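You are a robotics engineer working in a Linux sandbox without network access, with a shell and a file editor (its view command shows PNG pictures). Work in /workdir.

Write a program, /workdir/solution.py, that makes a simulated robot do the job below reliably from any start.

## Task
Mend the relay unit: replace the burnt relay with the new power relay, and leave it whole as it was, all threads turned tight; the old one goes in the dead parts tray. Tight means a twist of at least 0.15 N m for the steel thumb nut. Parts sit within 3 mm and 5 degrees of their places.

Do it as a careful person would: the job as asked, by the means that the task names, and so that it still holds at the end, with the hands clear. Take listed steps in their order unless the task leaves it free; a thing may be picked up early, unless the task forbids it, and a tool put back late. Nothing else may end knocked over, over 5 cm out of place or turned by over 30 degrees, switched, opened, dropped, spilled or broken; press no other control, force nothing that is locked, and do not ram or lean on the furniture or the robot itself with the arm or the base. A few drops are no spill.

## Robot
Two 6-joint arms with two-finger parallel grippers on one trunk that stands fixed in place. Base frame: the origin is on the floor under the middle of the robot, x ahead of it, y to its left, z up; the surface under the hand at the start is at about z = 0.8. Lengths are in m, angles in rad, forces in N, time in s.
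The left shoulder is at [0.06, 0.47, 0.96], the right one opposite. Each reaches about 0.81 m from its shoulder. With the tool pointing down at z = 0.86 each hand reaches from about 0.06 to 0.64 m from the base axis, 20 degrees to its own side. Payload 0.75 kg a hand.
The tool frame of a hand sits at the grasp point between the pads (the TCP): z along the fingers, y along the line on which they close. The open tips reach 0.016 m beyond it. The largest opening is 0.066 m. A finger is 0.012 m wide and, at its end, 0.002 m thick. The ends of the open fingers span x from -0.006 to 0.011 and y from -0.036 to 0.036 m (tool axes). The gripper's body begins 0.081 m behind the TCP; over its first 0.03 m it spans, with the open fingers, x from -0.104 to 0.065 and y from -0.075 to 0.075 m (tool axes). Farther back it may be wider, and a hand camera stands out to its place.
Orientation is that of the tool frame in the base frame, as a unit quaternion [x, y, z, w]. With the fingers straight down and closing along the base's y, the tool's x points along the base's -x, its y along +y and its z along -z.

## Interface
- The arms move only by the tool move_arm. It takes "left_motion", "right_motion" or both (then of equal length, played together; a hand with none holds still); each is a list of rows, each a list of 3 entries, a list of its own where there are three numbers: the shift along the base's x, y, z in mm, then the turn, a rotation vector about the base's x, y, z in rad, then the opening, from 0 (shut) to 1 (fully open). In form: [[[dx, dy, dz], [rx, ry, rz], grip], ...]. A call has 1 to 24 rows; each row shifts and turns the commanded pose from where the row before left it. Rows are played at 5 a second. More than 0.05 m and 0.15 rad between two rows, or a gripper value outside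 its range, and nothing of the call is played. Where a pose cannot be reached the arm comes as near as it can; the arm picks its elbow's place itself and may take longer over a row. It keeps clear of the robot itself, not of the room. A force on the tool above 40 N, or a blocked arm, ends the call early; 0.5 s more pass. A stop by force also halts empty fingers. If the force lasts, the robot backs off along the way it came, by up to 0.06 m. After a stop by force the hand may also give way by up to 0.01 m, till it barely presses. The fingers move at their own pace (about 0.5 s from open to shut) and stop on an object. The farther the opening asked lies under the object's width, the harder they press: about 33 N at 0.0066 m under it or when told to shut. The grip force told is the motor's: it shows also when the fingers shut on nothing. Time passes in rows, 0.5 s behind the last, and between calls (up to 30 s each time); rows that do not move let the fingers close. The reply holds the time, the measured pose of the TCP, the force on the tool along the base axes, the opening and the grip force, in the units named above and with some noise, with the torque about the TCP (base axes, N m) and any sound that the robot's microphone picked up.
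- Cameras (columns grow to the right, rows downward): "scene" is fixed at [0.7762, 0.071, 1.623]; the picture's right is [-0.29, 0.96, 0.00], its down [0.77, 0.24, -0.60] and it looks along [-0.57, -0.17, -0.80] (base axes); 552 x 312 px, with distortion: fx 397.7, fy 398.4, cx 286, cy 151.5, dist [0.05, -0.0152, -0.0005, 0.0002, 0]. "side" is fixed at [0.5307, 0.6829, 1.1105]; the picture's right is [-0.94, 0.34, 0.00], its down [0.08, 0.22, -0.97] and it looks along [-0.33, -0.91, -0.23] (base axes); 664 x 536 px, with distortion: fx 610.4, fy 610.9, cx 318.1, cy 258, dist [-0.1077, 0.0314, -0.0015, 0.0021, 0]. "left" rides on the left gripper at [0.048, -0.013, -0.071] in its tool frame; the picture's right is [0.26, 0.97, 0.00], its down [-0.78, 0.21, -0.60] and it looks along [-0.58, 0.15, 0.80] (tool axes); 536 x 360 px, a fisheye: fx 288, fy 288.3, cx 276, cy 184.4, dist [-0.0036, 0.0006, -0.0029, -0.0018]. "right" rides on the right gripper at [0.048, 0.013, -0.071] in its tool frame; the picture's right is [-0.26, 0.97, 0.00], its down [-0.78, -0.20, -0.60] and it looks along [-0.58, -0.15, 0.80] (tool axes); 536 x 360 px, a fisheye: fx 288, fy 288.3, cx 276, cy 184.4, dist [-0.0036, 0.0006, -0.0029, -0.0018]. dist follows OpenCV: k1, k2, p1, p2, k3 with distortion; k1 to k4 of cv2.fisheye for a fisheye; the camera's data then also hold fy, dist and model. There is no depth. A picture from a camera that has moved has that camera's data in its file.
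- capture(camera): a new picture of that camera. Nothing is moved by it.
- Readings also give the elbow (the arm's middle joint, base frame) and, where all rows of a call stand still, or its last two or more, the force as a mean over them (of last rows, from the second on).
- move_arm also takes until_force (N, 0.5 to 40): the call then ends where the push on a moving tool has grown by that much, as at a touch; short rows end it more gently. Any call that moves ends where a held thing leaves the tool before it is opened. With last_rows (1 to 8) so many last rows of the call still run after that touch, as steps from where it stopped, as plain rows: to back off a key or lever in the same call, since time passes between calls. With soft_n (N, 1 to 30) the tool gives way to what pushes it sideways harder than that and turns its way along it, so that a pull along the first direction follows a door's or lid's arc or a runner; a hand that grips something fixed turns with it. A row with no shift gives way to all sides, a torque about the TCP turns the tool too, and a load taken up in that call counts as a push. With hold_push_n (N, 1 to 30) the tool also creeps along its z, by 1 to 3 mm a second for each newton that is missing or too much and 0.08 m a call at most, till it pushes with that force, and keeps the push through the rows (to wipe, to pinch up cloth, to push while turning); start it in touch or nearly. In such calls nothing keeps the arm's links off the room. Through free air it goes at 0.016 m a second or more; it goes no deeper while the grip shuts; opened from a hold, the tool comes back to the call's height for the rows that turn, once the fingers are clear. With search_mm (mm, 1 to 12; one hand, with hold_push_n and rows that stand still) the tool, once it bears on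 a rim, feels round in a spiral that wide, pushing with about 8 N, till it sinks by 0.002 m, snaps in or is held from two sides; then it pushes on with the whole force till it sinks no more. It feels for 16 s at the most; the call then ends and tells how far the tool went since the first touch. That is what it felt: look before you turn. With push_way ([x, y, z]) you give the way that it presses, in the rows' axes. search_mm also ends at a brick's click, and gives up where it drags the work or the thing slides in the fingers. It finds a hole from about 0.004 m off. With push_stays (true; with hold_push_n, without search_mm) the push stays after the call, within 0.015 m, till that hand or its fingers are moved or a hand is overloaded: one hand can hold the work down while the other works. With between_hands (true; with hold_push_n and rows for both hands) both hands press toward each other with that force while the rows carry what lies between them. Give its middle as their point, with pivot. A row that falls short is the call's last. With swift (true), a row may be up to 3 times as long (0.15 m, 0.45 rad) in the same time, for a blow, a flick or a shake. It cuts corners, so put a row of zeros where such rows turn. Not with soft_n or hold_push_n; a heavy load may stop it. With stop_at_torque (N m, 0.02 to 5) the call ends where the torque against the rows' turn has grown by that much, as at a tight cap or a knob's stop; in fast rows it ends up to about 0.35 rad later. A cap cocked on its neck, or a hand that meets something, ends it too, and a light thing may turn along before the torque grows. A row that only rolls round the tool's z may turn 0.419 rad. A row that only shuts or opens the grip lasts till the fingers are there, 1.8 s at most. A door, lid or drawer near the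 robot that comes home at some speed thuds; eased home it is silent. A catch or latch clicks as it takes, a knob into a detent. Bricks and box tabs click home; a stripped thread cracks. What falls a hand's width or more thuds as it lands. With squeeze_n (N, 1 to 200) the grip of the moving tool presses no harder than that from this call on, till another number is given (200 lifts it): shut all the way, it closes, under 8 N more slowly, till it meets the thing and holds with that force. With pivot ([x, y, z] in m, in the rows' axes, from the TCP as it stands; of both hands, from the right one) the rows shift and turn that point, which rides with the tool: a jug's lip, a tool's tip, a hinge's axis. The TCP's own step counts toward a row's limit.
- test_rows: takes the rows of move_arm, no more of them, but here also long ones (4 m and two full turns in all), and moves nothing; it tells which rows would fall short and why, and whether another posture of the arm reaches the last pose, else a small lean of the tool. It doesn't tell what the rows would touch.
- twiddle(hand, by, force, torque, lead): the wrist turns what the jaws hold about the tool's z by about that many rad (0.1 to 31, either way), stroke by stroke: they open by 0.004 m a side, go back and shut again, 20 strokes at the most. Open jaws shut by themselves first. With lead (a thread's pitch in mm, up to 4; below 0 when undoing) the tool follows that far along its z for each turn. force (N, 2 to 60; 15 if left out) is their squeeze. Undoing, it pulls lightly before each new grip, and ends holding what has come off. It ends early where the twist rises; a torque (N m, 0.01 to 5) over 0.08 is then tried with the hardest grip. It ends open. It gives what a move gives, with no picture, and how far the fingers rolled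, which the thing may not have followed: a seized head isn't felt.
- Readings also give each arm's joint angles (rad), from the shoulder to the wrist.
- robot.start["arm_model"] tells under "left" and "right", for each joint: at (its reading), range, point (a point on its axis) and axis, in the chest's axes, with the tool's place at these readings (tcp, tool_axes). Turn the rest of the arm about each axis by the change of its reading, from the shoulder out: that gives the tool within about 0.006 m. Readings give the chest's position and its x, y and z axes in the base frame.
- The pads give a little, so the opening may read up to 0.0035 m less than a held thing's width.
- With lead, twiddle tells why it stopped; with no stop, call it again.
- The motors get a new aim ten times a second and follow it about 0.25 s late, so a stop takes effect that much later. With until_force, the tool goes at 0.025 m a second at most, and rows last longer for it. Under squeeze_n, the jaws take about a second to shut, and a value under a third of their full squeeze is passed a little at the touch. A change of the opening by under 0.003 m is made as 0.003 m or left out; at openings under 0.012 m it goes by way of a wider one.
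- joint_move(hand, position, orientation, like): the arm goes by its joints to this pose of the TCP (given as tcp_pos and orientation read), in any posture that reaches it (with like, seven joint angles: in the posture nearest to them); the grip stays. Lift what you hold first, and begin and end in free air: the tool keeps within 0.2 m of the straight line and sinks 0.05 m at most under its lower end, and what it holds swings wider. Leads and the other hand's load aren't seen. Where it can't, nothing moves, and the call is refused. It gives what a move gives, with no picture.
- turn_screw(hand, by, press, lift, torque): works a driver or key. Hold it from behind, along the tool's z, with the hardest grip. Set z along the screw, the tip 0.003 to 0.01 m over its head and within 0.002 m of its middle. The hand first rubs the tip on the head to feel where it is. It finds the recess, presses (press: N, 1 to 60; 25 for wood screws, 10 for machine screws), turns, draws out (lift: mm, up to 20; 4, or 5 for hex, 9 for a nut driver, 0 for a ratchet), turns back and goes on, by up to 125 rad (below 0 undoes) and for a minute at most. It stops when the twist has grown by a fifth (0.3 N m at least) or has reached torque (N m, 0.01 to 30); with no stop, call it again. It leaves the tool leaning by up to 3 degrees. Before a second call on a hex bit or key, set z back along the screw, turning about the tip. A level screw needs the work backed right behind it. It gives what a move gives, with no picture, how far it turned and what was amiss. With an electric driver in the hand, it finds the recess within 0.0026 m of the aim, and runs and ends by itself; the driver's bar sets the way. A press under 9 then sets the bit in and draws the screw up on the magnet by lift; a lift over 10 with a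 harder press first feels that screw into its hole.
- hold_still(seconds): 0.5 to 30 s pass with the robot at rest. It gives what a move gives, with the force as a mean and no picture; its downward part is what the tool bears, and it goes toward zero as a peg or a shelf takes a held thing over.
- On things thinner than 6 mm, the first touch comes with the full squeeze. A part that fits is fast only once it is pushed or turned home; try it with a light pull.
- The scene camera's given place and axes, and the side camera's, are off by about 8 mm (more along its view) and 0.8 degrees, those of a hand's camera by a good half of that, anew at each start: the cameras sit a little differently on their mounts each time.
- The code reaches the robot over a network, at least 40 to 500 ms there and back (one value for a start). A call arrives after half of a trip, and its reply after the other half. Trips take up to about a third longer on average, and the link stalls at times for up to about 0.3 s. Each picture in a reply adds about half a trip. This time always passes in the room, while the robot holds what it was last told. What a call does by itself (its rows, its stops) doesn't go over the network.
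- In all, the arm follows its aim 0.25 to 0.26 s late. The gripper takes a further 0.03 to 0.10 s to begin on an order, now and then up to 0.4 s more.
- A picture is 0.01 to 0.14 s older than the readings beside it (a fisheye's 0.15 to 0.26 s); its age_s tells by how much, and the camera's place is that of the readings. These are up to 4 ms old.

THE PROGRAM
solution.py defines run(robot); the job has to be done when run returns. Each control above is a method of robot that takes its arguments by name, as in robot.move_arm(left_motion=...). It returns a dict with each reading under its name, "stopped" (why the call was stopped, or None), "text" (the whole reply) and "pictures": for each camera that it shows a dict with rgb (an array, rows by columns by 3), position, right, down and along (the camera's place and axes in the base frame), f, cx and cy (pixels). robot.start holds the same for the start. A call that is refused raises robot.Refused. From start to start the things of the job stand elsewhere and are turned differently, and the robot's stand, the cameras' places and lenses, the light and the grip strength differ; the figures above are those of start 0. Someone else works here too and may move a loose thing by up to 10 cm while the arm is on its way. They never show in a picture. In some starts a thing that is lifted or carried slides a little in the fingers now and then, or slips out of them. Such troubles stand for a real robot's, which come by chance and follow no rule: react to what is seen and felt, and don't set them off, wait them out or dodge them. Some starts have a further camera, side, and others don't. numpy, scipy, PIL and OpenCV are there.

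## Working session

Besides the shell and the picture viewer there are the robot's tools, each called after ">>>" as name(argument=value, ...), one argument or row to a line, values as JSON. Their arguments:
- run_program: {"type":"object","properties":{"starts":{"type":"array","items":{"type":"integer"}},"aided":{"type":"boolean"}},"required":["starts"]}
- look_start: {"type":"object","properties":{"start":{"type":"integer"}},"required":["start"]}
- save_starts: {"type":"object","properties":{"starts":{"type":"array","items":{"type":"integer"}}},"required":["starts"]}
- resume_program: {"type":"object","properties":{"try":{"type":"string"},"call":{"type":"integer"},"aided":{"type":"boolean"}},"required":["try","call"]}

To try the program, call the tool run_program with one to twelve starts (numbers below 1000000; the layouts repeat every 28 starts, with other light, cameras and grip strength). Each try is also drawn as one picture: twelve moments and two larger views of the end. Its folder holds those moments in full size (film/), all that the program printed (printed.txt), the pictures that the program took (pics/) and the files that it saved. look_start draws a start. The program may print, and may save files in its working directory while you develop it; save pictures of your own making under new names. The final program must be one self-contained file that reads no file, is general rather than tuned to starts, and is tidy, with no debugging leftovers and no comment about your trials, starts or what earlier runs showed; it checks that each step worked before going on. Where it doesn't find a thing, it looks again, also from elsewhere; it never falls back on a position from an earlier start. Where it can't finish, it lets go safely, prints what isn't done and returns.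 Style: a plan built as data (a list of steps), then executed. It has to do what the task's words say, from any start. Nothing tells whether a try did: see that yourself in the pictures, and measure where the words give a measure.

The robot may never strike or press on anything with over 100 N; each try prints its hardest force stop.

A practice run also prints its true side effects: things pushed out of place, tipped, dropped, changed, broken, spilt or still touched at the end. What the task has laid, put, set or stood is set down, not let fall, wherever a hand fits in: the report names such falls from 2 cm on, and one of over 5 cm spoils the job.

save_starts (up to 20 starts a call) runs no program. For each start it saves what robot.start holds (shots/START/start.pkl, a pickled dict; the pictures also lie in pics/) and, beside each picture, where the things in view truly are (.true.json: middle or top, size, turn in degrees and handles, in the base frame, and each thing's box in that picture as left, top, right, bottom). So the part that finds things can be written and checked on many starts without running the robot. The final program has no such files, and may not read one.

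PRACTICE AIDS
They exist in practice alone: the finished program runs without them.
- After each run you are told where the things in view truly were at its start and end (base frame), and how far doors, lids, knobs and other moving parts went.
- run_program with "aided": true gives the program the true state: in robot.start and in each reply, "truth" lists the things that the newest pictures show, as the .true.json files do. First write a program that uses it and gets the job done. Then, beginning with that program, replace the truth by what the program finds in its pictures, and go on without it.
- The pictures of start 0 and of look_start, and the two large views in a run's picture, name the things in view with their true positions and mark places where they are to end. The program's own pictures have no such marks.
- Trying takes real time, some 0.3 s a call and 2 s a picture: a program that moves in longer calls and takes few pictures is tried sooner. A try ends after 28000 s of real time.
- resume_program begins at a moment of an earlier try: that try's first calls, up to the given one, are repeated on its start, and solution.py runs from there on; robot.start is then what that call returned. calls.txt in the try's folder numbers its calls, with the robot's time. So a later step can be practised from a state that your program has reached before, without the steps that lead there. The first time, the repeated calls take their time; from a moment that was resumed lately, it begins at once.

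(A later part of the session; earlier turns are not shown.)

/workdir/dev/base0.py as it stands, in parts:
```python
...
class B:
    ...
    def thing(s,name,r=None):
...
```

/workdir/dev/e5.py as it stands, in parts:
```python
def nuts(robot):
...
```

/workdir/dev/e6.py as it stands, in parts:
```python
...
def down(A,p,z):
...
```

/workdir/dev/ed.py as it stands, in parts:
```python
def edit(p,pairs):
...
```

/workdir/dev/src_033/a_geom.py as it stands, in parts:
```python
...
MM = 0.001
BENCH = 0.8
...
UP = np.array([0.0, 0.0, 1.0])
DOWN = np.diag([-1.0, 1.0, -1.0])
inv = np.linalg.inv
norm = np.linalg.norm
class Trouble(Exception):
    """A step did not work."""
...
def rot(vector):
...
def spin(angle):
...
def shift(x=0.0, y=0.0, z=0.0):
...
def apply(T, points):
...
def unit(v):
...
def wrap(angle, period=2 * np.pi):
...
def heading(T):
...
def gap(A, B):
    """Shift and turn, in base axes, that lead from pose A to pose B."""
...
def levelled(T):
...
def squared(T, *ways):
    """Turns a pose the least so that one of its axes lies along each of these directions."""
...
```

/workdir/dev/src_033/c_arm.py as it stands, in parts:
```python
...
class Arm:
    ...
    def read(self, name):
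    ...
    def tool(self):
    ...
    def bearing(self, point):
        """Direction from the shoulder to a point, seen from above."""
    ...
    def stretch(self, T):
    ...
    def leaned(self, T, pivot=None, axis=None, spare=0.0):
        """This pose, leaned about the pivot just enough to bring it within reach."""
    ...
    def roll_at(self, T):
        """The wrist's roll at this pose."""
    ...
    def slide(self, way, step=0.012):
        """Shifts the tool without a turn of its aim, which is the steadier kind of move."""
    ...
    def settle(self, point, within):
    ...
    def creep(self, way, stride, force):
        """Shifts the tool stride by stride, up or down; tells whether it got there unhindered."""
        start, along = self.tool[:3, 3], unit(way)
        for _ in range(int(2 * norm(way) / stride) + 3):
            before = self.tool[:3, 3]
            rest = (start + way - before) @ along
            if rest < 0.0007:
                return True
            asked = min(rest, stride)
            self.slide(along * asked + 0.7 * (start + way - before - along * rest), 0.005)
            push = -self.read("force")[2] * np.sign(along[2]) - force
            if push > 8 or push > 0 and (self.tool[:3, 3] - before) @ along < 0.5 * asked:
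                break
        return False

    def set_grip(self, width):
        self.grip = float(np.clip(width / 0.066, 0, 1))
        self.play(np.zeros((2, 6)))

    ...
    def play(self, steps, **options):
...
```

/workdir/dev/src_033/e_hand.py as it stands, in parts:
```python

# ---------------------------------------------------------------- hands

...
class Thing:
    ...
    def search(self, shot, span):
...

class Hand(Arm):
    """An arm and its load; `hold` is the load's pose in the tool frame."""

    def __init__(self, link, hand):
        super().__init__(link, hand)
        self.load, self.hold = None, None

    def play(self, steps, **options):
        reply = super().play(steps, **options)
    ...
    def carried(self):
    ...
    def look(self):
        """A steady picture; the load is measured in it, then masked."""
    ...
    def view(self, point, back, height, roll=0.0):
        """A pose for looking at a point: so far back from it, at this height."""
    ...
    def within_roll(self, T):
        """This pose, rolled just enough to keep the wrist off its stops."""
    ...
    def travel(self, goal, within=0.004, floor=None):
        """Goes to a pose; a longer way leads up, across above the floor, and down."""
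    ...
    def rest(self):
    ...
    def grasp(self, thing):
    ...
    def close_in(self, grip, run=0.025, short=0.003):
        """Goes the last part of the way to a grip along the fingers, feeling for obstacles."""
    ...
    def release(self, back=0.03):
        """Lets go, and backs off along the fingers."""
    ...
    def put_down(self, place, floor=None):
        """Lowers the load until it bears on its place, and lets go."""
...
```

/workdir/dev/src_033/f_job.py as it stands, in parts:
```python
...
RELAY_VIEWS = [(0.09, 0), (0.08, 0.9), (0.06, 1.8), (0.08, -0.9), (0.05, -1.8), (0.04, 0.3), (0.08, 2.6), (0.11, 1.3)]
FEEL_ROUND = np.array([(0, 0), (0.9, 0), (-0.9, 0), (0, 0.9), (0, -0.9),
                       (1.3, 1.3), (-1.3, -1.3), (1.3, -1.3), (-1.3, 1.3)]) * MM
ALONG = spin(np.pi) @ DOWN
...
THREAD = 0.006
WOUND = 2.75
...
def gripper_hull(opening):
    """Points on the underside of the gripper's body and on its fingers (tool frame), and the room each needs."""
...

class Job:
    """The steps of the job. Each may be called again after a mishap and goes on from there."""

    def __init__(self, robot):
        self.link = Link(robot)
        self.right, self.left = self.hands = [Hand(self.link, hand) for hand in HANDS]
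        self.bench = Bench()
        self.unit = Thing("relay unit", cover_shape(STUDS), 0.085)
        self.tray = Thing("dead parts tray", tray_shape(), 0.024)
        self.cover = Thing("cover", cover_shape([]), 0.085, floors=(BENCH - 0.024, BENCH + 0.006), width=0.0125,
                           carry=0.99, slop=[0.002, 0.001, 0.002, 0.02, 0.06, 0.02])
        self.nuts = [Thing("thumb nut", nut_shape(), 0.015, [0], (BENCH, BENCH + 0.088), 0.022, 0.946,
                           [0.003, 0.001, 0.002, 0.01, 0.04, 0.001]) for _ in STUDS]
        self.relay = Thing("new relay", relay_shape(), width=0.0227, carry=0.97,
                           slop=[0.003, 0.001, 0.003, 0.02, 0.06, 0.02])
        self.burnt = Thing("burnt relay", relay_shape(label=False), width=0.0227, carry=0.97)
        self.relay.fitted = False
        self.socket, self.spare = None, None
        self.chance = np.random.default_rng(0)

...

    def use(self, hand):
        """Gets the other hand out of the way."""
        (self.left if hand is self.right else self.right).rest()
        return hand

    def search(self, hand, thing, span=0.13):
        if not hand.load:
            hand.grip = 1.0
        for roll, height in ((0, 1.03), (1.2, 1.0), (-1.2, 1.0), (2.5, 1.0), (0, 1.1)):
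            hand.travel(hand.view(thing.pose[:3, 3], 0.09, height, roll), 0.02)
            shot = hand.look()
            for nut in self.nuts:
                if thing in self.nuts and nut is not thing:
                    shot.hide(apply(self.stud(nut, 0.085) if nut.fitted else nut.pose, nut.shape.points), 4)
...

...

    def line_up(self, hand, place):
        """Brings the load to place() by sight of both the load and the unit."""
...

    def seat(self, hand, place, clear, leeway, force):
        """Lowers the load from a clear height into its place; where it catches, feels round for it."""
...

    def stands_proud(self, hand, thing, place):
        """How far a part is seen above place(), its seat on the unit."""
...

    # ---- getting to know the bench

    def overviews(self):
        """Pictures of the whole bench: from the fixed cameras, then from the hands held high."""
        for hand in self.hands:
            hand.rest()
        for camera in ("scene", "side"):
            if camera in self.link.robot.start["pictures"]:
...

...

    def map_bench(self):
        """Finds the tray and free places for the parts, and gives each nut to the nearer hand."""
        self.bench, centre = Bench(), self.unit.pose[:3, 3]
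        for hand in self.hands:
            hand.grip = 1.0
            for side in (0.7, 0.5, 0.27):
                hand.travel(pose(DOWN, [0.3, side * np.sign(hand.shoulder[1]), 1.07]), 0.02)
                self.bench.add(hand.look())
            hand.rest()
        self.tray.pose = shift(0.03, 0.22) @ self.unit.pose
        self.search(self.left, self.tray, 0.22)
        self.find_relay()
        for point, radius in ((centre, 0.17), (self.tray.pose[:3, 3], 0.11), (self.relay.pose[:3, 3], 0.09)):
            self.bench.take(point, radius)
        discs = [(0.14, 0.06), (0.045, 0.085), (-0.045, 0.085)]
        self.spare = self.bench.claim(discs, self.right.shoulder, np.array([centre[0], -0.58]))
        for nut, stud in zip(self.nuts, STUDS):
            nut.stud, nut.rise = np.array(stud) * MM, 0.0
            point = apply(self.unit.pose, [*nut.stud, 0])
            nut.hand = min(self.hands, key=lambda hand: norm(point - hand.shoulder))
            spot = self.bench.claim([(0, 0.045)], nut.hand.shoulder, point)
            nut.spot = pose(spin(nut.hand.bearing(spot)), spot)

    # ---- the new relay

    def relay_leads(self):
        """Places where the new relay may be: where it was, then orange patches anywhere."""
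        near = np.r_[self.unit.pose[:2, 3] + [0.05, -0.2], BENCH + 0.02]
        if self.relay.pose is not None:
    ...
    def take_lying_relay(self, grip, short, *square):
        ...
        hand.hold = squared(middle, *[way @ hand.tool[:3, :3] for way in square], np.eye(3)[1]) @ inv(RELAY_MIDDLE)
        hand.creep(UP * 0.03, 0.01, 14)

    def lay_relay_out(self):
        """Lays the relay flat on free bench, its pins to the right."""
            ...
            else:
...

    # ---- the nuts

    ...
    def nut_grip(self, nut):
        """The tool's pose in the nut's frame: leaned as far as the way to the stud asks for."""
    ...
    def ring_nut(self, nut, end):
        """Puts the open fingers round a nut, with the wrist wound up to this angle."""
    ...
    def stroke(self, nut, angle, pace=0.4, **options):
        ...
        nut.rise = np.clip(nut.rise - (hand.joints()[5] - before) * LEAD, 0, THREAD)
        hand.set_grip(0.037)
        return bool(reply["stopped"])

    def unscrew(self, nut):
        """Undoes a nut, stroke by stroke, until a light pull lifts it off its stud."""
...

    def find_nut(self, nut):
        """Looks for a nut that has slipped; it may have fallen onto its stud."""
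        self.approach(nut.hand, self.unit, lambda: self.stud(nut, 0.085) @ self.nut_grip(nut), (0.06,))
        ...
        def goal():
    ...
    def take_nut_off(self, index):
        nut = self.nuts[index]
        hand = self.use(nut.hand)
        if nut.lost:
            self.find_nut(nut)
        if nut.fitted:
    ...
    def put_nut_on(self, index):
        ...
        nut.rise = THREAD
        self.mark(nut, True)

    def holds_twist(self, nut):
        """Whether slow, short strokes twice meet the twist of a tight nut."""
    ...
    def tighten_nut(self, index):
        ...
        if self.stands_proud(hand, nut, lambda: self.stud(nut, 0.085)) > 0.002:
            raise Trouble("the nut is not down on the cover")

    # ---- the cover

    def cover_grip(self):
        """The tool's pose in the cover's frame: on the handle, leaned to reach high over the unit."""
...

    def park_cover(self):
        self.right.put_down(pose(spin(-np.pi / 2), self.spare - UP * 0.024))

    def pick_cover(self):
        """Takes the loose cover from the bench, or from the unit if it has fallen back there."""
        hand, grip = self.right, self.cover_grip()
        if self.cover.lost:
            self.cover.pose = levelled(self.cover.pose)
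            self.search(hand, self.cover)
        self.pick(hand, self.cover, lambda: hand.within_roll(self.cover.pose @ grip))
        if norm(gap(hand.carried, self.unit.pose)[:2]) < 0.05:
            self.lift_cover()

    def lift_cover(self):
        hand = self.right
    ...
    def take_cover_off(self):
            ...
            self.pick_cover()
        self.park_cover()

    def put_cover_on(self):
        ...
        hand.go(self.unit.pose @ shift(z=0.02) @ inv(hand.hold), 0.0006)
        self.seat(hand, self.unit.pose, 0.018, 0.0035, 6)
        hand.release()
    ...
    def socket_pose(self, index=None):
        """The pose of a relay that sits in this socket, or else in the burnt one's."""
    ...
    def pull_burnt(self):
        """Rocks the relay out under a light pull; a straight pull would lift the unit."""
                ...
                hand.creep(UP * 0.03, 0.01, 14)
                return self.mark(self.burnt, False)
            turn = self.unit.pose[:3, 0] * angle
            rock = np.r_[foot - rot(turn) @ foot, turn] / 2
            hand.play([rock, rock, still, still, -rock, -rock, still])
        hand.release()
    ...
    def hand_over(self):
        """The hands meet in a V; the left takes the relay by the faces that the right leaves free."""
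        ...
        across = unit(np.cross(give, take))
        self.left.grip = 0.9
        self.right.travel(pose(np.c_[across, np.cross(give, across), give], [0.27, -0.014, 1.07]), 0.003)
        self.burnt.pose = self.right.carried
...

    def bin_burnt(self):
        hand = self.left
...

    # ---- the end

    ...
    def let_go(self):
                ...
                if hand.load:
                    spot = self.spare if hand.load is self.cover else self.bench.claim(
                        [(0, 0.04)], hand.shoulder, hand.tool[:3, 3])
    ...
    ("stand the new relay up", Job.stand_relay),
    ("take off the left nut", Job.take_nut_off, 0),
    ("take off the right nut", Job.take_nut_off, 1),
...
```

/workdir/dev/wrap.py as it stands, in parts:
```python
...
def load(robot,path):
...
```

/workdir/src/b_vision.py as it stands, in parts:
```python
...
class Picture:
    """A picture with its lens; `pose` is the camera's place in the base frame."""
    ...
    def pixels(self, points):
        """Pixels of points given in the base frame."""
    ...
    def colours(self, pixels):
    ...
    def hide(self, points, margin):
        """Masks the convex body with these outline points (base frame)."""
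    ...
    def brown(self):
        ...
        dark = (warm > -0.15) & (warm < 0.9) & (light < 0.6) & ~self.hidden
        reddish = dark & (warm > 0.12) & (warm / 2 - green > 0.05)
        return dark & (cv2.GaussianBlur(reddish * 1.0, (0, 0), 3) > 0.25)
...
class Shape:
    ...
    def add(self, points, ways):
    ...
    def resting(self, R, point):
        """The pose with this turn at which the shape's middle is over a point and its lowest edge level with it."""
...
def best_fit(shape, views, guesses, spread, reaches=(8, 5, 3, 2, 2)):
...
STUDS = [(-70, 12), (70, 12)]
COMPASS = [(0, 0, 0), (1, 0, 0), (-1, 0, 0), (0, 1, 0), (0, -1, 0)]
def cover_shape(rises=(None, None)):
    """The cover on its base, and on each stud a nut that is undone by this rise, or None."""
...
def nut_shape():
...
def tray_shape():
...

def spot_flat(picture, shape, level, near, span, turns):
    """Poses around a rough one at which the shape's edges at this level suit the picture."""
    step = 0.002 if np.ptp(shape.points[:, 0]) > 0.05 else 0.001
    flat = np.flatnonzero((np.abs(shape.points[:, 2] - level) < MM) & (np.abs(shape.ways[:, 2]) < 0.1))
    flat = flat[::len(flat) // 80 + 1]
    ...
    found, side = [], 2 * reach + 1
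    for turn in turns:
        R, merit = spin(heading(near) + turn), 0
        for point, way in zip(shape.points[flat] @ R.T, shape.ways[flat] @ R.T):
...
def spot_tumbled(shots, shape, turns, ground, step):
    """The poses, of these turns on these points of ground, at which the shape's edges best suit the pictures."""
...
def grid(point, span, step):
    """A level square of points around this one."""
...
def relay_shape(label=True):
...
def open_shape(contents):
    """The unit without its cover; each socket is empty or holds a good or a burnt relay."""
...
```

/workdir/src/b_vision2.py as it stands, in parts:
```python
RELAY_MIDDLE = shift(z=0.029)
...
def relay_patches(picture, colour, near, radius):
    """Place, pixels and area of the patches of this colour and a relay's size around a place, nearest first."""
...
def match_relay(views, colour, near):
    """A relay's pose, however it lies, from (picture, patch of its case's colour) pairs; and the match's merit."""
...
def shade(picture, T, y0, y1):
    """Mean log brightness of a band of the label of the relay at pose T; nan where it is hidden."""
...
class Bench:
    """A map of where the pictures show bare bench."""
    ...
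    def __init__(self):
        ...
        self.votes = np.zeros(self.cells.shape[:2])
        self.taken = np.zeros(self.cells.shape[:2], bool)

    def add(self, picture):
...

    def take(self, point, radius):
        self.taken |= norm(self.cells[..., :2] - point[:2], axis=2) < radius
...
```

View /workdir/v/a.png

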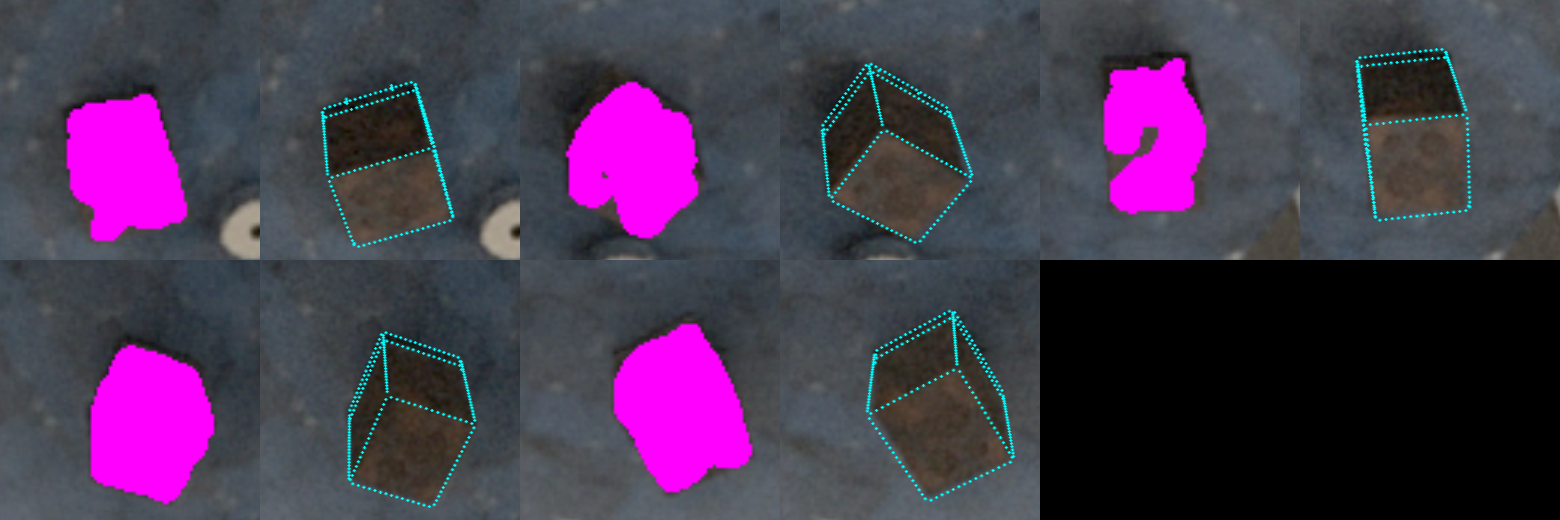

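```bash
cd /workdir; python3 - <<'E'
exec(open('dev/ed.py').read())
edit('src/b_vision.py',[('(warm > 0.12) & (warm / 2 - green > 0.05)','(warm > 0.1) & (warm / 2 - green > 0.035)')])
edit('src/b_vision2.py',[
('''        self.taken = np.zeros(self.cells.shape[:2], bool)
''',''),
(('    def take(self, point, radius)',None),'''    def distances(self, point):
        return norm(self.cells[..., :2] - point[:2], axis=2)

    def place_for(self, discs, shoulder, wish, taken):
        """A point near the wish and in easy reach, with free bench in these discs (shift along y, radius)."""
        bare = cv2.medianBlur((self.votes > 0).astype(np.uint8), 5)
        room = cv2.distanceTransform(np.pad(bare, 1), cv2.DIST_L2, 5)[1:-1, 1:-1] * self.CELL
        room = np.min([room] + [self.distances(point) - radius for point, radius in taken], 0)
        spare = np.min([np.roll(room, -round(y / self.CELL), 1) - radius for y, radius in discs], 0)
        for y, _ in discs:
            spare[np.abs(self.distances(shoulder - [0, y, 0]) - 0.385) > 0.125] = -1
        merit = np.minimum(spare, 0.005) + 0.1 * np.minimum(spare, 0.03) - 0.02 * self.distances(wish)
        best = np.unravel_index(merit.argmax(), merit.shape)
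        if spare[best] < -0.025:
            raise Trouble("no free place shows on the bench")
        return self.cells[best]

'''),
])
edit('src/c_arm.py',[('range(int(2 * norm(way) / stride) + 3)','range(int((2 * norm(way) + 0.04) / stride))'),
('''    def set_grip(self, width):''','''    def feel_in(self, force):
        """Presses the load on the rim where it has caught, and feels round till it sinks."""
        self.play(np.zeros((3, 6)), hold_push_n=force, search_mm=3, push_way=[0, 0, -1])
        self.lag = np.zeros(6)

    def set_grip(self, width):''')])
edit('src/e_hand.py',[
(('# ---------------------------------------------------------------- hands','class Hand(Arm)'),'''# ---------------------------------------------------------------- things

class Thing:
    """Something on the bench. Its clearest outline lies at `level`; other things keep `berth` away from it."""

    pose, fitted, lost = None, False, False

    def __init__(self, name, shape, level, berth):
        self.name, self.shape, self.level, self.berth = name, shape, level, berth

    def refit(self, shot, guesses):
        """Takes the best pose that the picture bears out; tells whether there is one."""
        tilt = 0.04 if self.lost else 0.007
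        fit = best_fit(self.shape, [(shot, shot.pose)], guesses if self.lost else map(levelled, guesses),
                       [0.006, 0.006, 0.003, tilt, tilt, 0.05], (12, 8, 5, 3, 2, 2))
        if fit.score > 0.65 and fit.count > 35:
            self.pose = fit.pose
        return self.pose is fit.pose


class Part(Thing):
    """A thing that is carried. It is `fitted` to the unit, or loose; `lost` when its pose has to be found anew.

    The fingers find it `width` wide and carry it at the height `carry`; `slop` tells how far it may shift
    in them. It waits at its `spot`. A small part is gripped round its `middle`, on one of its `faces`,
    and drops the last `tip` radians by itself when it is tipped up.
    """

    fitted, spot = True, None


class Cover(Part):
    width, carry, slop = 0.0125, 0.99, [0.002, 0.001, 0.002, 0.02, 0.06, 0.02]

    def __init__(self):
        super().__init__("cover", cover_shape(), 0.085, 0.11)


class Nut(Part):
    """A thumb nut; on its stud it is undone by `rise`."""

    width, carry, slop = 0.022, 0.946, [0.003, 0.001, 0.002, 0.01, 0.04, 0.001]
    middle, faces, tip = shift(z=0.01), 12, 0.2

    def __init__(self, stud):
        super().__init__("thumb nut", nut_shape(), 0.015, 0.035)
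        self.stud, self.rise, self.hand = np.array(stud) * MM, 0.0, None


class Relay(Part):
    width, carry = 0.0227, 0.97
    middle, faces, tip = RELAY_MIDDLE, 4, 0.0

    def __init__(self, burnt):
        super().__init__("burnt relay" if burnt else "new relay", relay_shape(not burnt), 0.045, 0.03)
        self.fitted, self.colour = burnt, Picture.brown if burnt else Picture.orange
        self.slop = None if burnt else [0.003, 0.001, 0.003, 0.02, 0.06, 0.02]


# ---------------------------------------------------------------- hands

PAD = shift(0.004, 0, 0.016)


'''),
])
edit('src/f_job.py',[
(('FEEL_ROUND = ','ALONG = '),'''NUT_TURNS = [spin(way) @ rot([tilt, 0, 0]) for tilt, count in ((0, 1), (0.8, 8), (np.pi / 2, 18), (np.pi, 1))
             for way in np.arange(count) * 2 * np.pi / count]
COVER_TILTS = [np.eye(3)] + [rot(np.multiply(axis, tilt)) for axis in COMPASS[1:] for tilt in (0.25, 0.5, 0.75)]
COVER_ROOM = [(-0.045, 0.085), (0.045, 0.085)]
YARD_ROOM = [(0, 0.05), (0.07, 0.08), (0.14, 0.06)]
'''),
(('''        self.unit = Thing("relay unit"''','    def use(self, hand)'),'''        self.unit = Thing("relay unit", cover_shape((0, 0)), 0.085, 0.15)
        self.tray = Thing("dead parts tray", tray_shape(), 0.024, 0.1)
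        self.cover, self.nuts = Cover(), [Nut(stud) for stud in STUDS]
        self.relay, self.burnt = Relay(burnt=False), Relay(burnt=True)
        self.socket = None
        self.chance = np.random.default_rng(0)

    # ---- keeping track

    def mark(self, part, fitted):
        """Notes that a part has left or joined the unit, which changes the unit's looks."""
        part.fitted = fitted
        if self.cover.fitted:
            self.unit.shape = cover_shape([nut.rise if nut.fitted else None for nut in self.nuts])
            self.unit.level = 0.085
        else:
            odd = "burnt" if self.burnt.fitted else "good" if self.relay.fitted else "empty"
            self.unit.shape = open_shape([odd if i == self.socket else "good" for i in range(3)])
            self.unit.level = 0.029

    def others(self, part):
        """The things that stand about, other than this one."""
        things = [self.unit, self.tray, self.cover, *self.nuts, self.relay, self.burnt]
        return [thing for thing in things if thing is not part and not thing.fitted]

    def free_place(self, hand, part, discs, wish, promised=()):
        """A point on the bench with room for a part, clear also of the spots promised to other parts."""
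        taken = [(thing.pose[:3, 3], thing.berth) for thing in self.others(part)]
        taken += [(other.spot[:3, 3], other.berth + 0.02) for other in promised]
        return self.bench.place_for(discs, hand.shoulder, wish, taken)

    def ground(self, points):
        """These points, dropped onto the unit or the bench."""
        over = (np.abs(apply(inv(self.unit.pose), points)[..., :2]) < [0.09, 0.06]).all(-1)
        return points * [1, 1, 0] + np.multiply.outer(BENCH + over * self.unit.level, UP)

    def nearer_hand(self, T):
        return min(self.hands, key=lambda hand: norm(T[:3, 3] - hand.shoulder))

'''),
(('    def search(self, hand, thing, span','    def line_up('),'''    # ---- finding things

    def mask_alikes(self, picture, thing):
        """Masks what could be taken for the thing."""
        poses = []
        if isinstance(thing, Nut):
            poses = [self.stud(nut, 0.085) if nut.fitted else nut.pose for nut in self.nuts if nut is not thing]
        elif isinstance(thing, Relay) and self.socket is not None:
            poses = [self.socket_pose(index) for index in range(3) if index != self.socket]
            poses += [self.relay.pose] * (thing is self.burnt)
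        for T in poses:
            picture.hide(apply(T, thing.shape.points), 3)
        return picture

    def look_for(self, hand, thing, point, back, height, roll):
        if not hand.load:
            hand.grip = 1.0
        hand.travel(hand.view(point, back, height, roll), 0.02)
        return self.mask_alikes(hand.look(), thing)

    def find_flat(self, hand, thing, span=0.13):
        """Finds the unit or the tray around its last place."""
        for roll, height in ((0, 1.03), (1.2, 1.0), (-1.2, 1.0), (2.5, 1.0), (0, 1.1)):
            shot = self.look_for(hand, thing, thing.pose[:3, 3], 0.09, height, roll)
            if thing.refit(shot, spot_flat(shot, thing.shape, thing.level, thing.pose, span)):
                return
        raise Trouble(f"the {thing.name} is not to be seen")

    def sight(self, hand, part, height, turns, ground, step, guesses=()):
        """The best fit of a part that lies somehow on this ground, in pictures from three sides."""
        turn = self.chance.uniform(-0.4, 0.4)
        shots = [self.look_for(hand, part, ground.mean(0), 0.06, height, turn + roll) for roll in (-1.7, 0, 1.7)]
        guesses = spot_tumbled(shots, part.shape, turns, ground, step) + list(guesses)
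        reaches = (12, 8, 5, 3, 2, 2) if part is self.cover else (4, 3, 2, 2)
        return best_fit(part.shape, [(shot, shot.pose) for shot in shots], guesses, [step] * 3 + [0.1] * 3, reaches)

    def nut_leads(self, nut):
        """Places where a nut may be: where it was, then what shows from high up around there."""
        last = nut.pose[:3, 3]
        yield last
        for near in last + np.multiply(COMPASS, 0.15):
            if nut.hand.stretch(pose(DOWN, near)) < 0.64 and near[0] > 0.22:
                yield self.sight(nut.hand, nut, 1.04, NUT_TURNS, self.ground(grid(near, 0.09, 0.003)), 0.003).pose[:3, 3]

    def find_nut(self, nut):
        """Finds a nut's pose, however it lies; it may sit on its stud."""
        on_stud = [self.stud(nut, height) for height in (0.085, 0.088, 0.091, 0.096)]
        for near in self.nut_leads(nut):
            height = max(self.ground(near)[2] + 0.1, 0.95)
            fit = self.sight(nut.hand, nut, height, NUT_TURNS, self.ground(grid(near, 0.04, 0.002)), 0.002, on_stud)
            if fit.score > 0.64 and fit.count > 100:
                off = gap(on_stud[0], fit.pose)
                nut.pose, nut.rise, nut.lost = fit.pose, np.clip(off[2], 0, THREAD), False
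                return self.mark(nut, norm(off[:2]) < 0.004 and off[2] < 0.009 and fit.pose[2, 2] > 0.95)
        raise Trouble("the thumb nut is not to be seen")

    def find_cover(self):
        """Finds the loose cover's pose; it may lean on the unit."""
        last = self.cover.pose
        turns = [spin(heading(last) + turn) @ tilt for turn in np.arange(-0.6, 0.61, 0.15) for tilt in COVER_TILTS]
        turns += [spin(heading(last) + side * turn) for turn in np.arange(0.75, 1.6, 0.15) for side in (-1, 1)]
        ground = np.vstack([grid([*last[:2, 3], BENCH + z], 0.112, 0.008) for z in (0, 0.024, 0.048, 0.072, 0.096)])
        for height in (1.08, 1.04, 1.12):
            fit = self.sight(self.right, self.cover, height, turns, ground, 0.008)
            if fit.score > 0.62:
                self.cover.pose = fit.pose
                return
        raise Trouble("the cover is not to be seen")

    def relay_leads(self, hand, relay):
        """Places where a relay may be: where it was, then patches of its colour anywhere."""
        near = np.r_[self.unit.pose[:2, 3] + [0.05, -0.2], BENCH + 0.02]
        if relay.pose is not None:
            near = self.ground((relay.pose @ relay.middle)[:3, 3]) + UP * 0.02
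            yield near
        for picture in self.overviews():
            for place, _, _ in relay_patches(self.mask_alikes(picture, relay), relay.colour, near, 0.6)[:3]:
                if hand.stretch(pose(DOWN, place)) < 0.66:
                    yield place

    def find_relay(self, hand, relay):
        """Finds a relay's pose, however it lies, from the three views that show most of its colour."""
        for near in self.relay_leads(hand, relay):
            hand, sightings = self.use(hand), []
            for count, (back, roll) in enumerate(RELAY_VIEWS):
                shot = self.look_for(hand, relay, near, back, max(near[2] + 0.12, 0.95), roll)
                for near, blob, area in relay_patches(shot, relay.colour, near, 0.04 if sightings else 0.15)[:1]:
                    sightings.append((area, shot, blob))
                views = [view[1:] for view in sorted(sightings, key=lambda view: -view[0])[:3]]
                if count == 2 and not views:
                    break
                if count >= 4 and len(views) == 3 and any(view[0] is shot or count == 4 for view in views):
                    T, merit = match_relay(views, relay.colour, near)
                    if merit > (0.8 if relay is self.relay and count < 7 else 0.6):
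                        relay.pose = self.read_label(relay, [view[0] for view in views], T) if T[2, 2] > 0.95 else T
                        relay.lost = False
                        off = np.ones(6) if self.socket is None else gap(self.socket_pose(), relay.pose)
                        return self.mark(relay, norm(off[:3]) < 0.006 and T[2, 2] > 0.95)
        raise Trouble(f"the {relay.name} is not to be seen")

    def read_label(self, relay, shots, T):
        """An upright relay's pose, turned so that the label's bold line is on its +y side."""
        guesses = [levelled(T) @ pose(spin(turn)) for turn in (0, np.pi / 2)]
        views = [(shot, shot.pose) for shot in shots]
        T = best_fit(relay.shape, views, guesses, [0.004] * 3 + [0.02, 0.02, 0.1]).pose
        bold = np.nansum([shade(shot, T, -6.5, -2.5) - shade(shot, T, 2.5, 6.5) for shot in shots])
        return T if bold > 0 else T @ pose(spin(np.pi))

    # ---- working by sight

    def regain(self, hand, thing):
        """Gets a thing that is not where it was back in sight, and fit to be worked on."""
        if not isinstance(thing, Part):
            return self.find_flat(hand, thing)
        thing.lost = True
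        return self.find_cover() if thing is self.cover else self.set_upright(hand, thing)

    def approach(self, hand, thing, goal, rises=(0.065, 0.03)):
        """Brings the hand over goal(), which hangs on the thing's pose, by sight. Returns the last picture."""
        opening, confirmed = hand.grip, False
        for _ in range(4):
            for rise in rises:
                hand.grip, aim, last = opening, goal(), thing.pose
                hand.travel(hand.leaned(shift(z=rise) @ aim), 0.003)
                shot = hand.look()
                if not thing.refit(shot, [last]) and not confirmed:
                    self.regain(hand, thing)
                    confirmed = norm(gap(last, thing.pose)[:2]) < 0.004
                    break
                if norm(gap(aim, goal())[:2]) > 0.012:
                    break
            else:
                return shot
        raise Trouble(f"the {thing.name} does not stay in sight")

    def pick(self, hand, part, grip):
        """Takes a standing part; grip() is the tool's pose for that."""
        hand.grip = (part.width + 0.02) / 0.066
        self.approach(hand, part, grip)
        part.lost = True
        hand.close_in(grip())
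        hand.grasp(part)
        hand.creep(UP * 0.02, 0.007, 14)
        hand.look()

'''),
(('    def seat(self, hand','    def stands_proud'),'''    def seat(self, hand, place, clear, entered, force):
        """Lowers the load from a clear height till it has entered its place; where it catches, feels round."""
        def height():
            return hand.carried[2, 3] - place[2, 3]

        for offset in np.multiply(COMPASS, 0.0015):
            hand.settle(hand.tool[:3, 3] + apply(place, offset + UP * clear) - hand.carried[:3, 3], 0.0004)
            hand.creep(-UP * (clear + 0.004), 0.0025, 5)
            if height() > entered:
                hand.feel_in(force)
            if height() < entered:
                return
            hand.creep(UP * max(clear - height(), 0.002), 0.004, 12)
            hand.look()
        raise Trouble(f"the {hand.load.name} does not go into its place")

'''),
(('    def stands_proud','    # ---- getting to know the bench'),'''    def stands_proud(self, hand, part, place):
        """How far a part is seen above place(), its seat on the unit."""
        shot = self.approach(hand, self.unit, lambda: hand.view(place()[:3, 3], 0.005, place()[2, 3] + part.level), (0.045,))
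        guesses = [place() @ shift(z=z * MM) for z in (0, 3, 6, 9)]
        spread = [0.0004, 0.0004, 0.004, 0.005, 0.005, 0.01]
        fit = best_fit(part.shape, [(shot, shot.pose)], guesses, spread, (4, 3, 2, 2))
        if fit.score < 0.5:
            part.lost = True
            raise Trouble(f"the {part.name} does not show in its place")
        return fit.pose[2, 3] - place()[2, 3]

    # ---- small parts, however they lie

    def crowding(self, part, T):
        """By how much the open gripper, on its way in to this grip on a part, lacks room."""
        points, needs = GRIPPER
        points, needs = apply(T, np.vstack([points, points - UP * 0.025])), np.tile(needs, 2)
        rooms = [thing.shape.room(apply(inv(thing.pose), points)) for thing in self.others(part)
                 if norm(thing.pose[:3, 3] - T[:3, 3]) < thing.berth + 0.15]
        rooms.append(points[:, 2] - BENCH - 2 * (needs - 0.003))
        return max((needs - np.min(rooms, 0)).max(), 0)

    def best_grip(self, hand, part):
        """The best grip across a tumbled part: near to upright, square to the part, in reach and with room."""
        M, choices = part.pose @ part.middle, []
        tip = np.maximum(M[:3, 3] - UP * 0.003, [-1, -1, BENCH + 0.0045])
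        for angle in np.arange(part.faces) * 2 * np.pi / part.faces:
            y = M[:3, :3] @ spin(angle)[:, 1]
            level = unit(y * [1, 1, 0])
            for slant in np.arange(-0.3, 0.31, 0.15) if abs(y[2]) < 0.72 else ():
                for pitch in np.arange(-0.6, 0.61, 0.2):
                    side = slant - np.arcsin(y[2])
                    R = np.c_[np.cross(UP, level), level, -UP] @ rot([side, 0, 0]) @ rot([0, pitch, 0])
                    T, askew = pose(R, tip) @ inv(PAD), abs(wrap(np.arccos(R[:, 2] @ M[:3, 2]), np.pi / 2))
                    cost = (300 * self.crowding(part, T) + 100 * max(hand.stretch(T) - 0.585, 0) + 2 * abs(slant)
                            + 0.6 * abs(side) + 0.5 * abs(pitch) + 0.3 * askew + 5 * max(askew - 0.62, 0))
                    choices.append((cost + self.chance.uniform(0, 0.1), T))
        choices = sorted(choices, key=lambda choice: choice[0])[:20]
        return min(choices, key=lambda choice: choice[0] + 0.05 * hand.roll_at(choice[1]) ** 2)[1]

    def take_tumbled(self, hand, part, grip, *square):
        """Closes on a part's sides, which the pads set square and centre."""
        hand.grip, part.lost = 0.64, True
        hand.close_in(hand.within_roll(grip), 0.04, 0.006)
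        hand.grasp(part)
        middle, part.lost = hand.hold @ part.middle, True
        middle[1, 3] = 0
        hand.hold = squared(middle, *[way @ hand.tool[:3, :3] for way in square], np.eye(3)[1]) @ inv(part.middle)
        hand.creep(UP * 0.03, 0.01, 14)

    def lay_out(self, hand, part, yard):
        """Sets a part down flat on free bench; one that lies gets its foot to the right."""
        if not hand.load:
            self.take_tumbled(hand, part, self.best_grip(hand, part))
        held = squared(hand.hold, np.eye(3)[1], UP)[:3, :3]
        R = max((spin(side * np.pi / 2) @ DOWN @ held for side in (1, -1)), key=lambda R: round(R[1, 2]))
        hand.put_down(part.shape.resting(R, yard))

    def tip_up(self, hand, part, yard):
        """Takes a laid-out part at a slant, turns it a quarter toward upright and sets it down again."""
        M = part.pose @ part.middle
        foot = unit(M[:3, 2] * [-1, -1, 0]) if M[2, 2] > -0.5 else np.array([0, -1, 0])
        R = np.c_[foot, np.cross(foot, UP), -UP] @ rot([0, 0.61, 0])
        tip = np.maximum(M[:3, 3] + R[:, 2] * 0.004, [-1, -1, BENCH + 0.0045])
        self.take_tumbled(hand, part, pose(R, tip) @ inv(PAD), UP)
        R = rot(hand.tool[:3, 1] * (part.tip - np.pi / 2)) @ hand.carried[:3, :3]
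        hand.put_down(part.shape.resting(R, yard + [0, 0.14, 0]), floor=0.885)

    def top_grip(self, hand, part):
        if isinstance(part, Relay):
            return hand.within_roll(part.pose @ pose(ALONG, UP * 0.047))
        point = part.pose[:3, 3]
        part.pose = pose(spin(hand.bearing(point)), point)
        return hand.leaned(part.pose @ self.nut_grip(part), point + UP * 0.0095)

    def set_upright(self, hand, part):
        """Brings a loose relay or nut onto its foot, with room to be taken from above."""
        room = YARD_ROOM + COVER_ROOM * (self.cover.spot is None)
        for _ in range(9):
            if part.lost and not hand.load:
                self.find_nut(part) if isinstance(part, Nut) else self.find_relay(hand, part)
            if part.fitted:
                return
            M = part.pose @ part.middle
            if not hand.load and M[2, 2] > 0.95 and self.crowding(part, self.top_grip(hand, part)) < 0.004:
                return
            yard = self.free_place(hand, part, room, hand.shoulder * [0, 1.15, 0] + [0.38, 0, 0])
            if not hand.load and max(M[1, 2], -M[2, 2]) > 0.9 and norm(M[:2, 3] - yard[:2]) < 0.04:
                self.tip_up(hand, part, yard)
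            else:
                self.lay_out(hand, part, yard)
        raise Trouble(f"the {part.name} does not stay upright")

    def fetch(self, hand, part):
        """Takes a relay or nut from above, unless it turns out to sit in its place on the unit."""
        if part.lost or not hand.load:
            self.set_upright(hand, part)
            if not part.fitted:
                self.pick(hand, part, lambda: self.top_grip(hand, part))

'''),
(('    def map_bench(self)','    # ---- the nuts'),'''    def map_bench(self):
        """Finds the bare bench, the tray and the new relay; the relay's holder is near it."""
        self.bench = Bench()
        for hand in self.hands:
            hand.grip = 1.0
            for side in (0.7, 0.5, 0.27):
                hand.travel(pose(DOWN, [0.3, side * np.sign(hand.shoulder[1]), 1.07]), 0.02)
                self.bench.add(hand.look())
            hand.rest()
        self.tray.pose = shift(0.03, 0.22) @ self.unit.pose
        self.find_flat(self.left, self.tray, 0.22)
        self.find_relay(self.right, self.relay)
        self.bench.votes[self.bench.distances(self.relay.pose[:3, 3]) < 0.09] = -1

    def stand_relay(self):
        self.set_upright(self.use(self.right), self.relay)

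    def choose_spots(self):
        """Finds places where the cover and the nuts can wait, and gives each nut to the nearer hand."""
        point = self.free_place(self.right, self.cover, COVER_ROOM, np.array([0.38, -0.62]))
        self.cover.spot = pose(spin(-np.pi / 2), point - UP * 0.024)
        for index, nut in enumerate(self.nuts):
            stud = self.unit.pose @ shift(*nut.stud)
            nut.hand = self.nearer_hand(stud)
            point = self.free_place(nut.hand, nut, [(0, 0.05)], stud[:3, 3], [self.cover] + self.nuts[:index])
            nut.spot = pose(spin(nut.hand.bearing(point)), point)

'''),
('''        hand.set_grip(0.037)
        return bool(reply["stopped"])''','''        self.mark(nut, True)
        hand.set_grip(0.037)
        return bool(reply["stopped"])'''),
(('    def find_nut(self, nut):\n        """Looks for','    def holds_twist'),'''    def fetch_nut(self, nut):
        self.fetch(self.use(nut.hand), nut)
        if nut.fitted:
            self.unscrew(nut)

    def take_nut_off(self, index):
        nut = self.nuts[index]
        self.fetch_nut(nut)
        nut.hand.put_down(nut.spot)

    def put_nut_on(self, index):
        nut = self.nuts[index]
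        self.fetch_nut(nut)
        self.approach(nut.hand, self.unit, lambda: self.stud(nut, 0.098) @ inv(nut.hand.hold), (0.028,))
        self.line_up(nut.hand, lambda: self.stud(nut, 0.102))
        self.seat(nut.hand, self.stud(nut, 0.091), 0.01, 0.002, 6)
        nut.hand.release(0.02)
        nut.rise = THREAD
        self.mark(nut, True)

'''),
('''        nut = self.nuts[index]
        hand = self.use(nut.hand)
        self.ring_nut(nut, -WOUND)
''','''        """Turns a nut down till it is tight; one that has given trouble is put on afresh, unless it is down."""
        nut = self.nuts[index]
        hand = self.use(nut.hand)
        if nut.lost and not hand.load:
            self.find_nut(nut)
            if nut.rise > 0.002 or not nut.fitted:
                self.put_nut_on(index)
        elif not nut.fitted:
            self.put_nut_on(index)
        nut.lost = True
        self.ring_nut(nut, -WOUND)
'''),
('''            raise Trouble("the nut is not down on the cover")
''','''            raise Trouble("the nut is not down on the cover")
        nut.lost = False
'''),
(('    def park_cover','    def lift_cover'),'''    def pick_cover(self):
        """Takes the loose cover from the bench, or from the unit if it has fallen back there."""
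        hand, grip = self.right, self.cover_grip()
        if self.cover.lost:
            self.find_cover()
        self.pick(hand, self.cover, lambda: hand.within_roll(self.cover.pose @ grip))
        if norm(gap(hand.carried, self.unit.pose)[:2]) < 0.17:
            self.lift_cover()

'''),
('        self.park_cover()\n','        hand.put_down(self.cover.spot)\n'),
('self.seat(hand, self.unit.pose, 0.018, 0.0035, 6)','self.seat(hand, self.unit.pose, 0.018, 0.004, 6)'),
('''        if not hand.load:
            hand.grip = 0.62
''','''        if self.burnt.lost:
            self.find_relay(hand, self.burnt)
        if not self.burnt.fitted:
            return
        if not hand.load:
            hand.grip = 0.62
'''),
('''                hand.creep(UP * 0.03, 0.01, 14)
                return self.mark(self.burnt, False)
''','''                self.mark(self.burnt, False)
                hand.creep(UP * 0.03, 0.01, 14)
                return
'''),
(('    def bin_burnt','    # ---- the end'),'''    def in_tray(self, part):
        return (np.abs((inv(self.tray.pose) @ part.pose @ part.middle)[:3, 3]) < [0.06, 0.045, 0.035]).all()

    def bin_burnt(self):
        """The left hand, which reaches the tray, lays the burnt relay in it."""
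        left, right, burnt = self.left, self.right, self.burnt
        if not left.load and not right.load:
            self.find_relay(self.nearer_hand(burnt.pose), burnt)
            if burnt.fitted:
                self.pull_burnt()
            elif self.nearer_hand(burnt.pose) is left:
                grip = self.best_grip(self.use(left), burnt)
                if self.in_tray(burnt) and self.crowding(burnt, grip) > 0.002:
                    return
                self.take_tumbled(left, burnt, grip)
        if not left.load:
            self.fetch(self.use(right), burnt)
            self.hand_over()
        elif right.load:
            right.release(0.06)
        self.use(left)
        self.approach(left, self.tray, lambda: left.view(self.tray.pose[:3, 3], 0.05, BENCH), (0.18,))
        centre = self.tray.pose[:3, 3]
        R = squared(left.view(centre, 0, BENCH) @ left.hold, UP)[:3, :3]
        left.put_down(burnt.shape.resting(R, centre + UP * 0.005))
        shot = self.look_for(left, self.tray, centre, 0.05, 0.97, 0)
        floor = shot.colours(shot.pixels(grid(centre + UP * 0.005, 0.04, 0.002))).mean(1)
        if np.mean(floor < 0.5 * np.percentile(floor, 75)) < 0.08:
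            raise Trouble("the burnt relay does not show in the tray")

    def plug_relay(self):
        """Sets the new relay's pins in the socket, pushes it home and looks whether it is."""
        hand, relay = self.use(self.right), self.relay
        self.fetch(hand, relay)
        if not relay.fitted:
            self.approach(hand, self.unit, lambda: self.socket_pose() @ inv(hand.hold), (0.074, 0.04))
            self.line_up(hand, lambda: self.socket_pose() @ shift(z=0.013))
            self.seat(hand, self.socket_pose(), 0.012, 0.0065, 9)
            self.mark(relay, True)
        elif not hand.load:
            hand.grip, relay.pose = 0.62, self.socket_pose() @ shift(z=0.003)
            hand.close_in(hand.leaned(self.top_grip(hand, relay)), 0.04)
            hand.grasp(relay)
        hand.creep(UP * (self.socket_pose()[2, 3] - 0.001 - hand.carried[2, 3]), 0.003, 32)
        hand.slide(UP * 0.008)
        hand.release(0.04)
        if self.stands_proud(hand, relay, self.socket_pose) > 0.002:
            relay.lost = True
            raise Trouble("the new relay is not home")

'''),
(('''                    spot = self.spare if''','                hand.rest()\n            except'),'''                    part = hand.load
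                    room = COVER_ROOM if part is self.cover else [(0, 0.05)]
                    point = self.free_place(hand, part, room, hand.tool[:3, 3])
                    hand.put_down(part.shape.resting(hand.carried[:3, :3], point))
'''),
('''    ("take off the left nut"''','''    ("choose places for the parts", Job.choose_spots),
    ("take off the left nut"'''),
('''        self.left.grip = 0.9
''','''        self.left.rest()
        self.left.grip = 0.9
'''),
('''

class Job:''','''

GRIPPER = gripper_hull(0.042)


class Job:'''),
])
edit('src/b_vision.py',[('def spot_flat(picture, shape, level, near, span, turns):','def spot_flat(picture, shape, level, near, span):'),
('''    step = 0.002 if np.ptp(shape.points[:, 0]) > 0.05 else 0.001
''','''    step = 0.002
'''),
('    for turn in turns:\n        R, merit = spin(heading(near) + turn), 0','    for turn in np.radians(np.arange(-90, 90, 4)):\n        R, merit = spin(heading(near) + turn), 0')])
E
cat src/[a-y]_*.py > /tmp/s.py; python3 -m py_compile /tmp/s.py && wc -l /tmp/s.py; cat dev/an34.py
```

```text
1963 /tmp/s.py
exec(open('dev/lib.py').read())
ims=[]
for r in sys.argv[1:]:
    b=Bench()
    for k in range(13,19): b.add(pic('%s/p%03d'%(r,k)))
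    im=np.zeros(b.votes.shape+(3,),np.uint8); im[b.votes>0]=(0,120,255); im[b.votes<0]=(255,80,0)
    im=cv2.resize(im[::-1,::-1],None,fx=3,fy=3,interpolation=cv2.INTER_NEAREST); ims.append(im)
sheet(ims,1)
for r,k in(('031_start0',27),('031_start10',29)):
    s=pic('%s/p%03d'%(r,k)); print([(p,len(b)) for p,b in orange_patches(s,np.array([0.5,-0.6,0.82]),0.2)])
```

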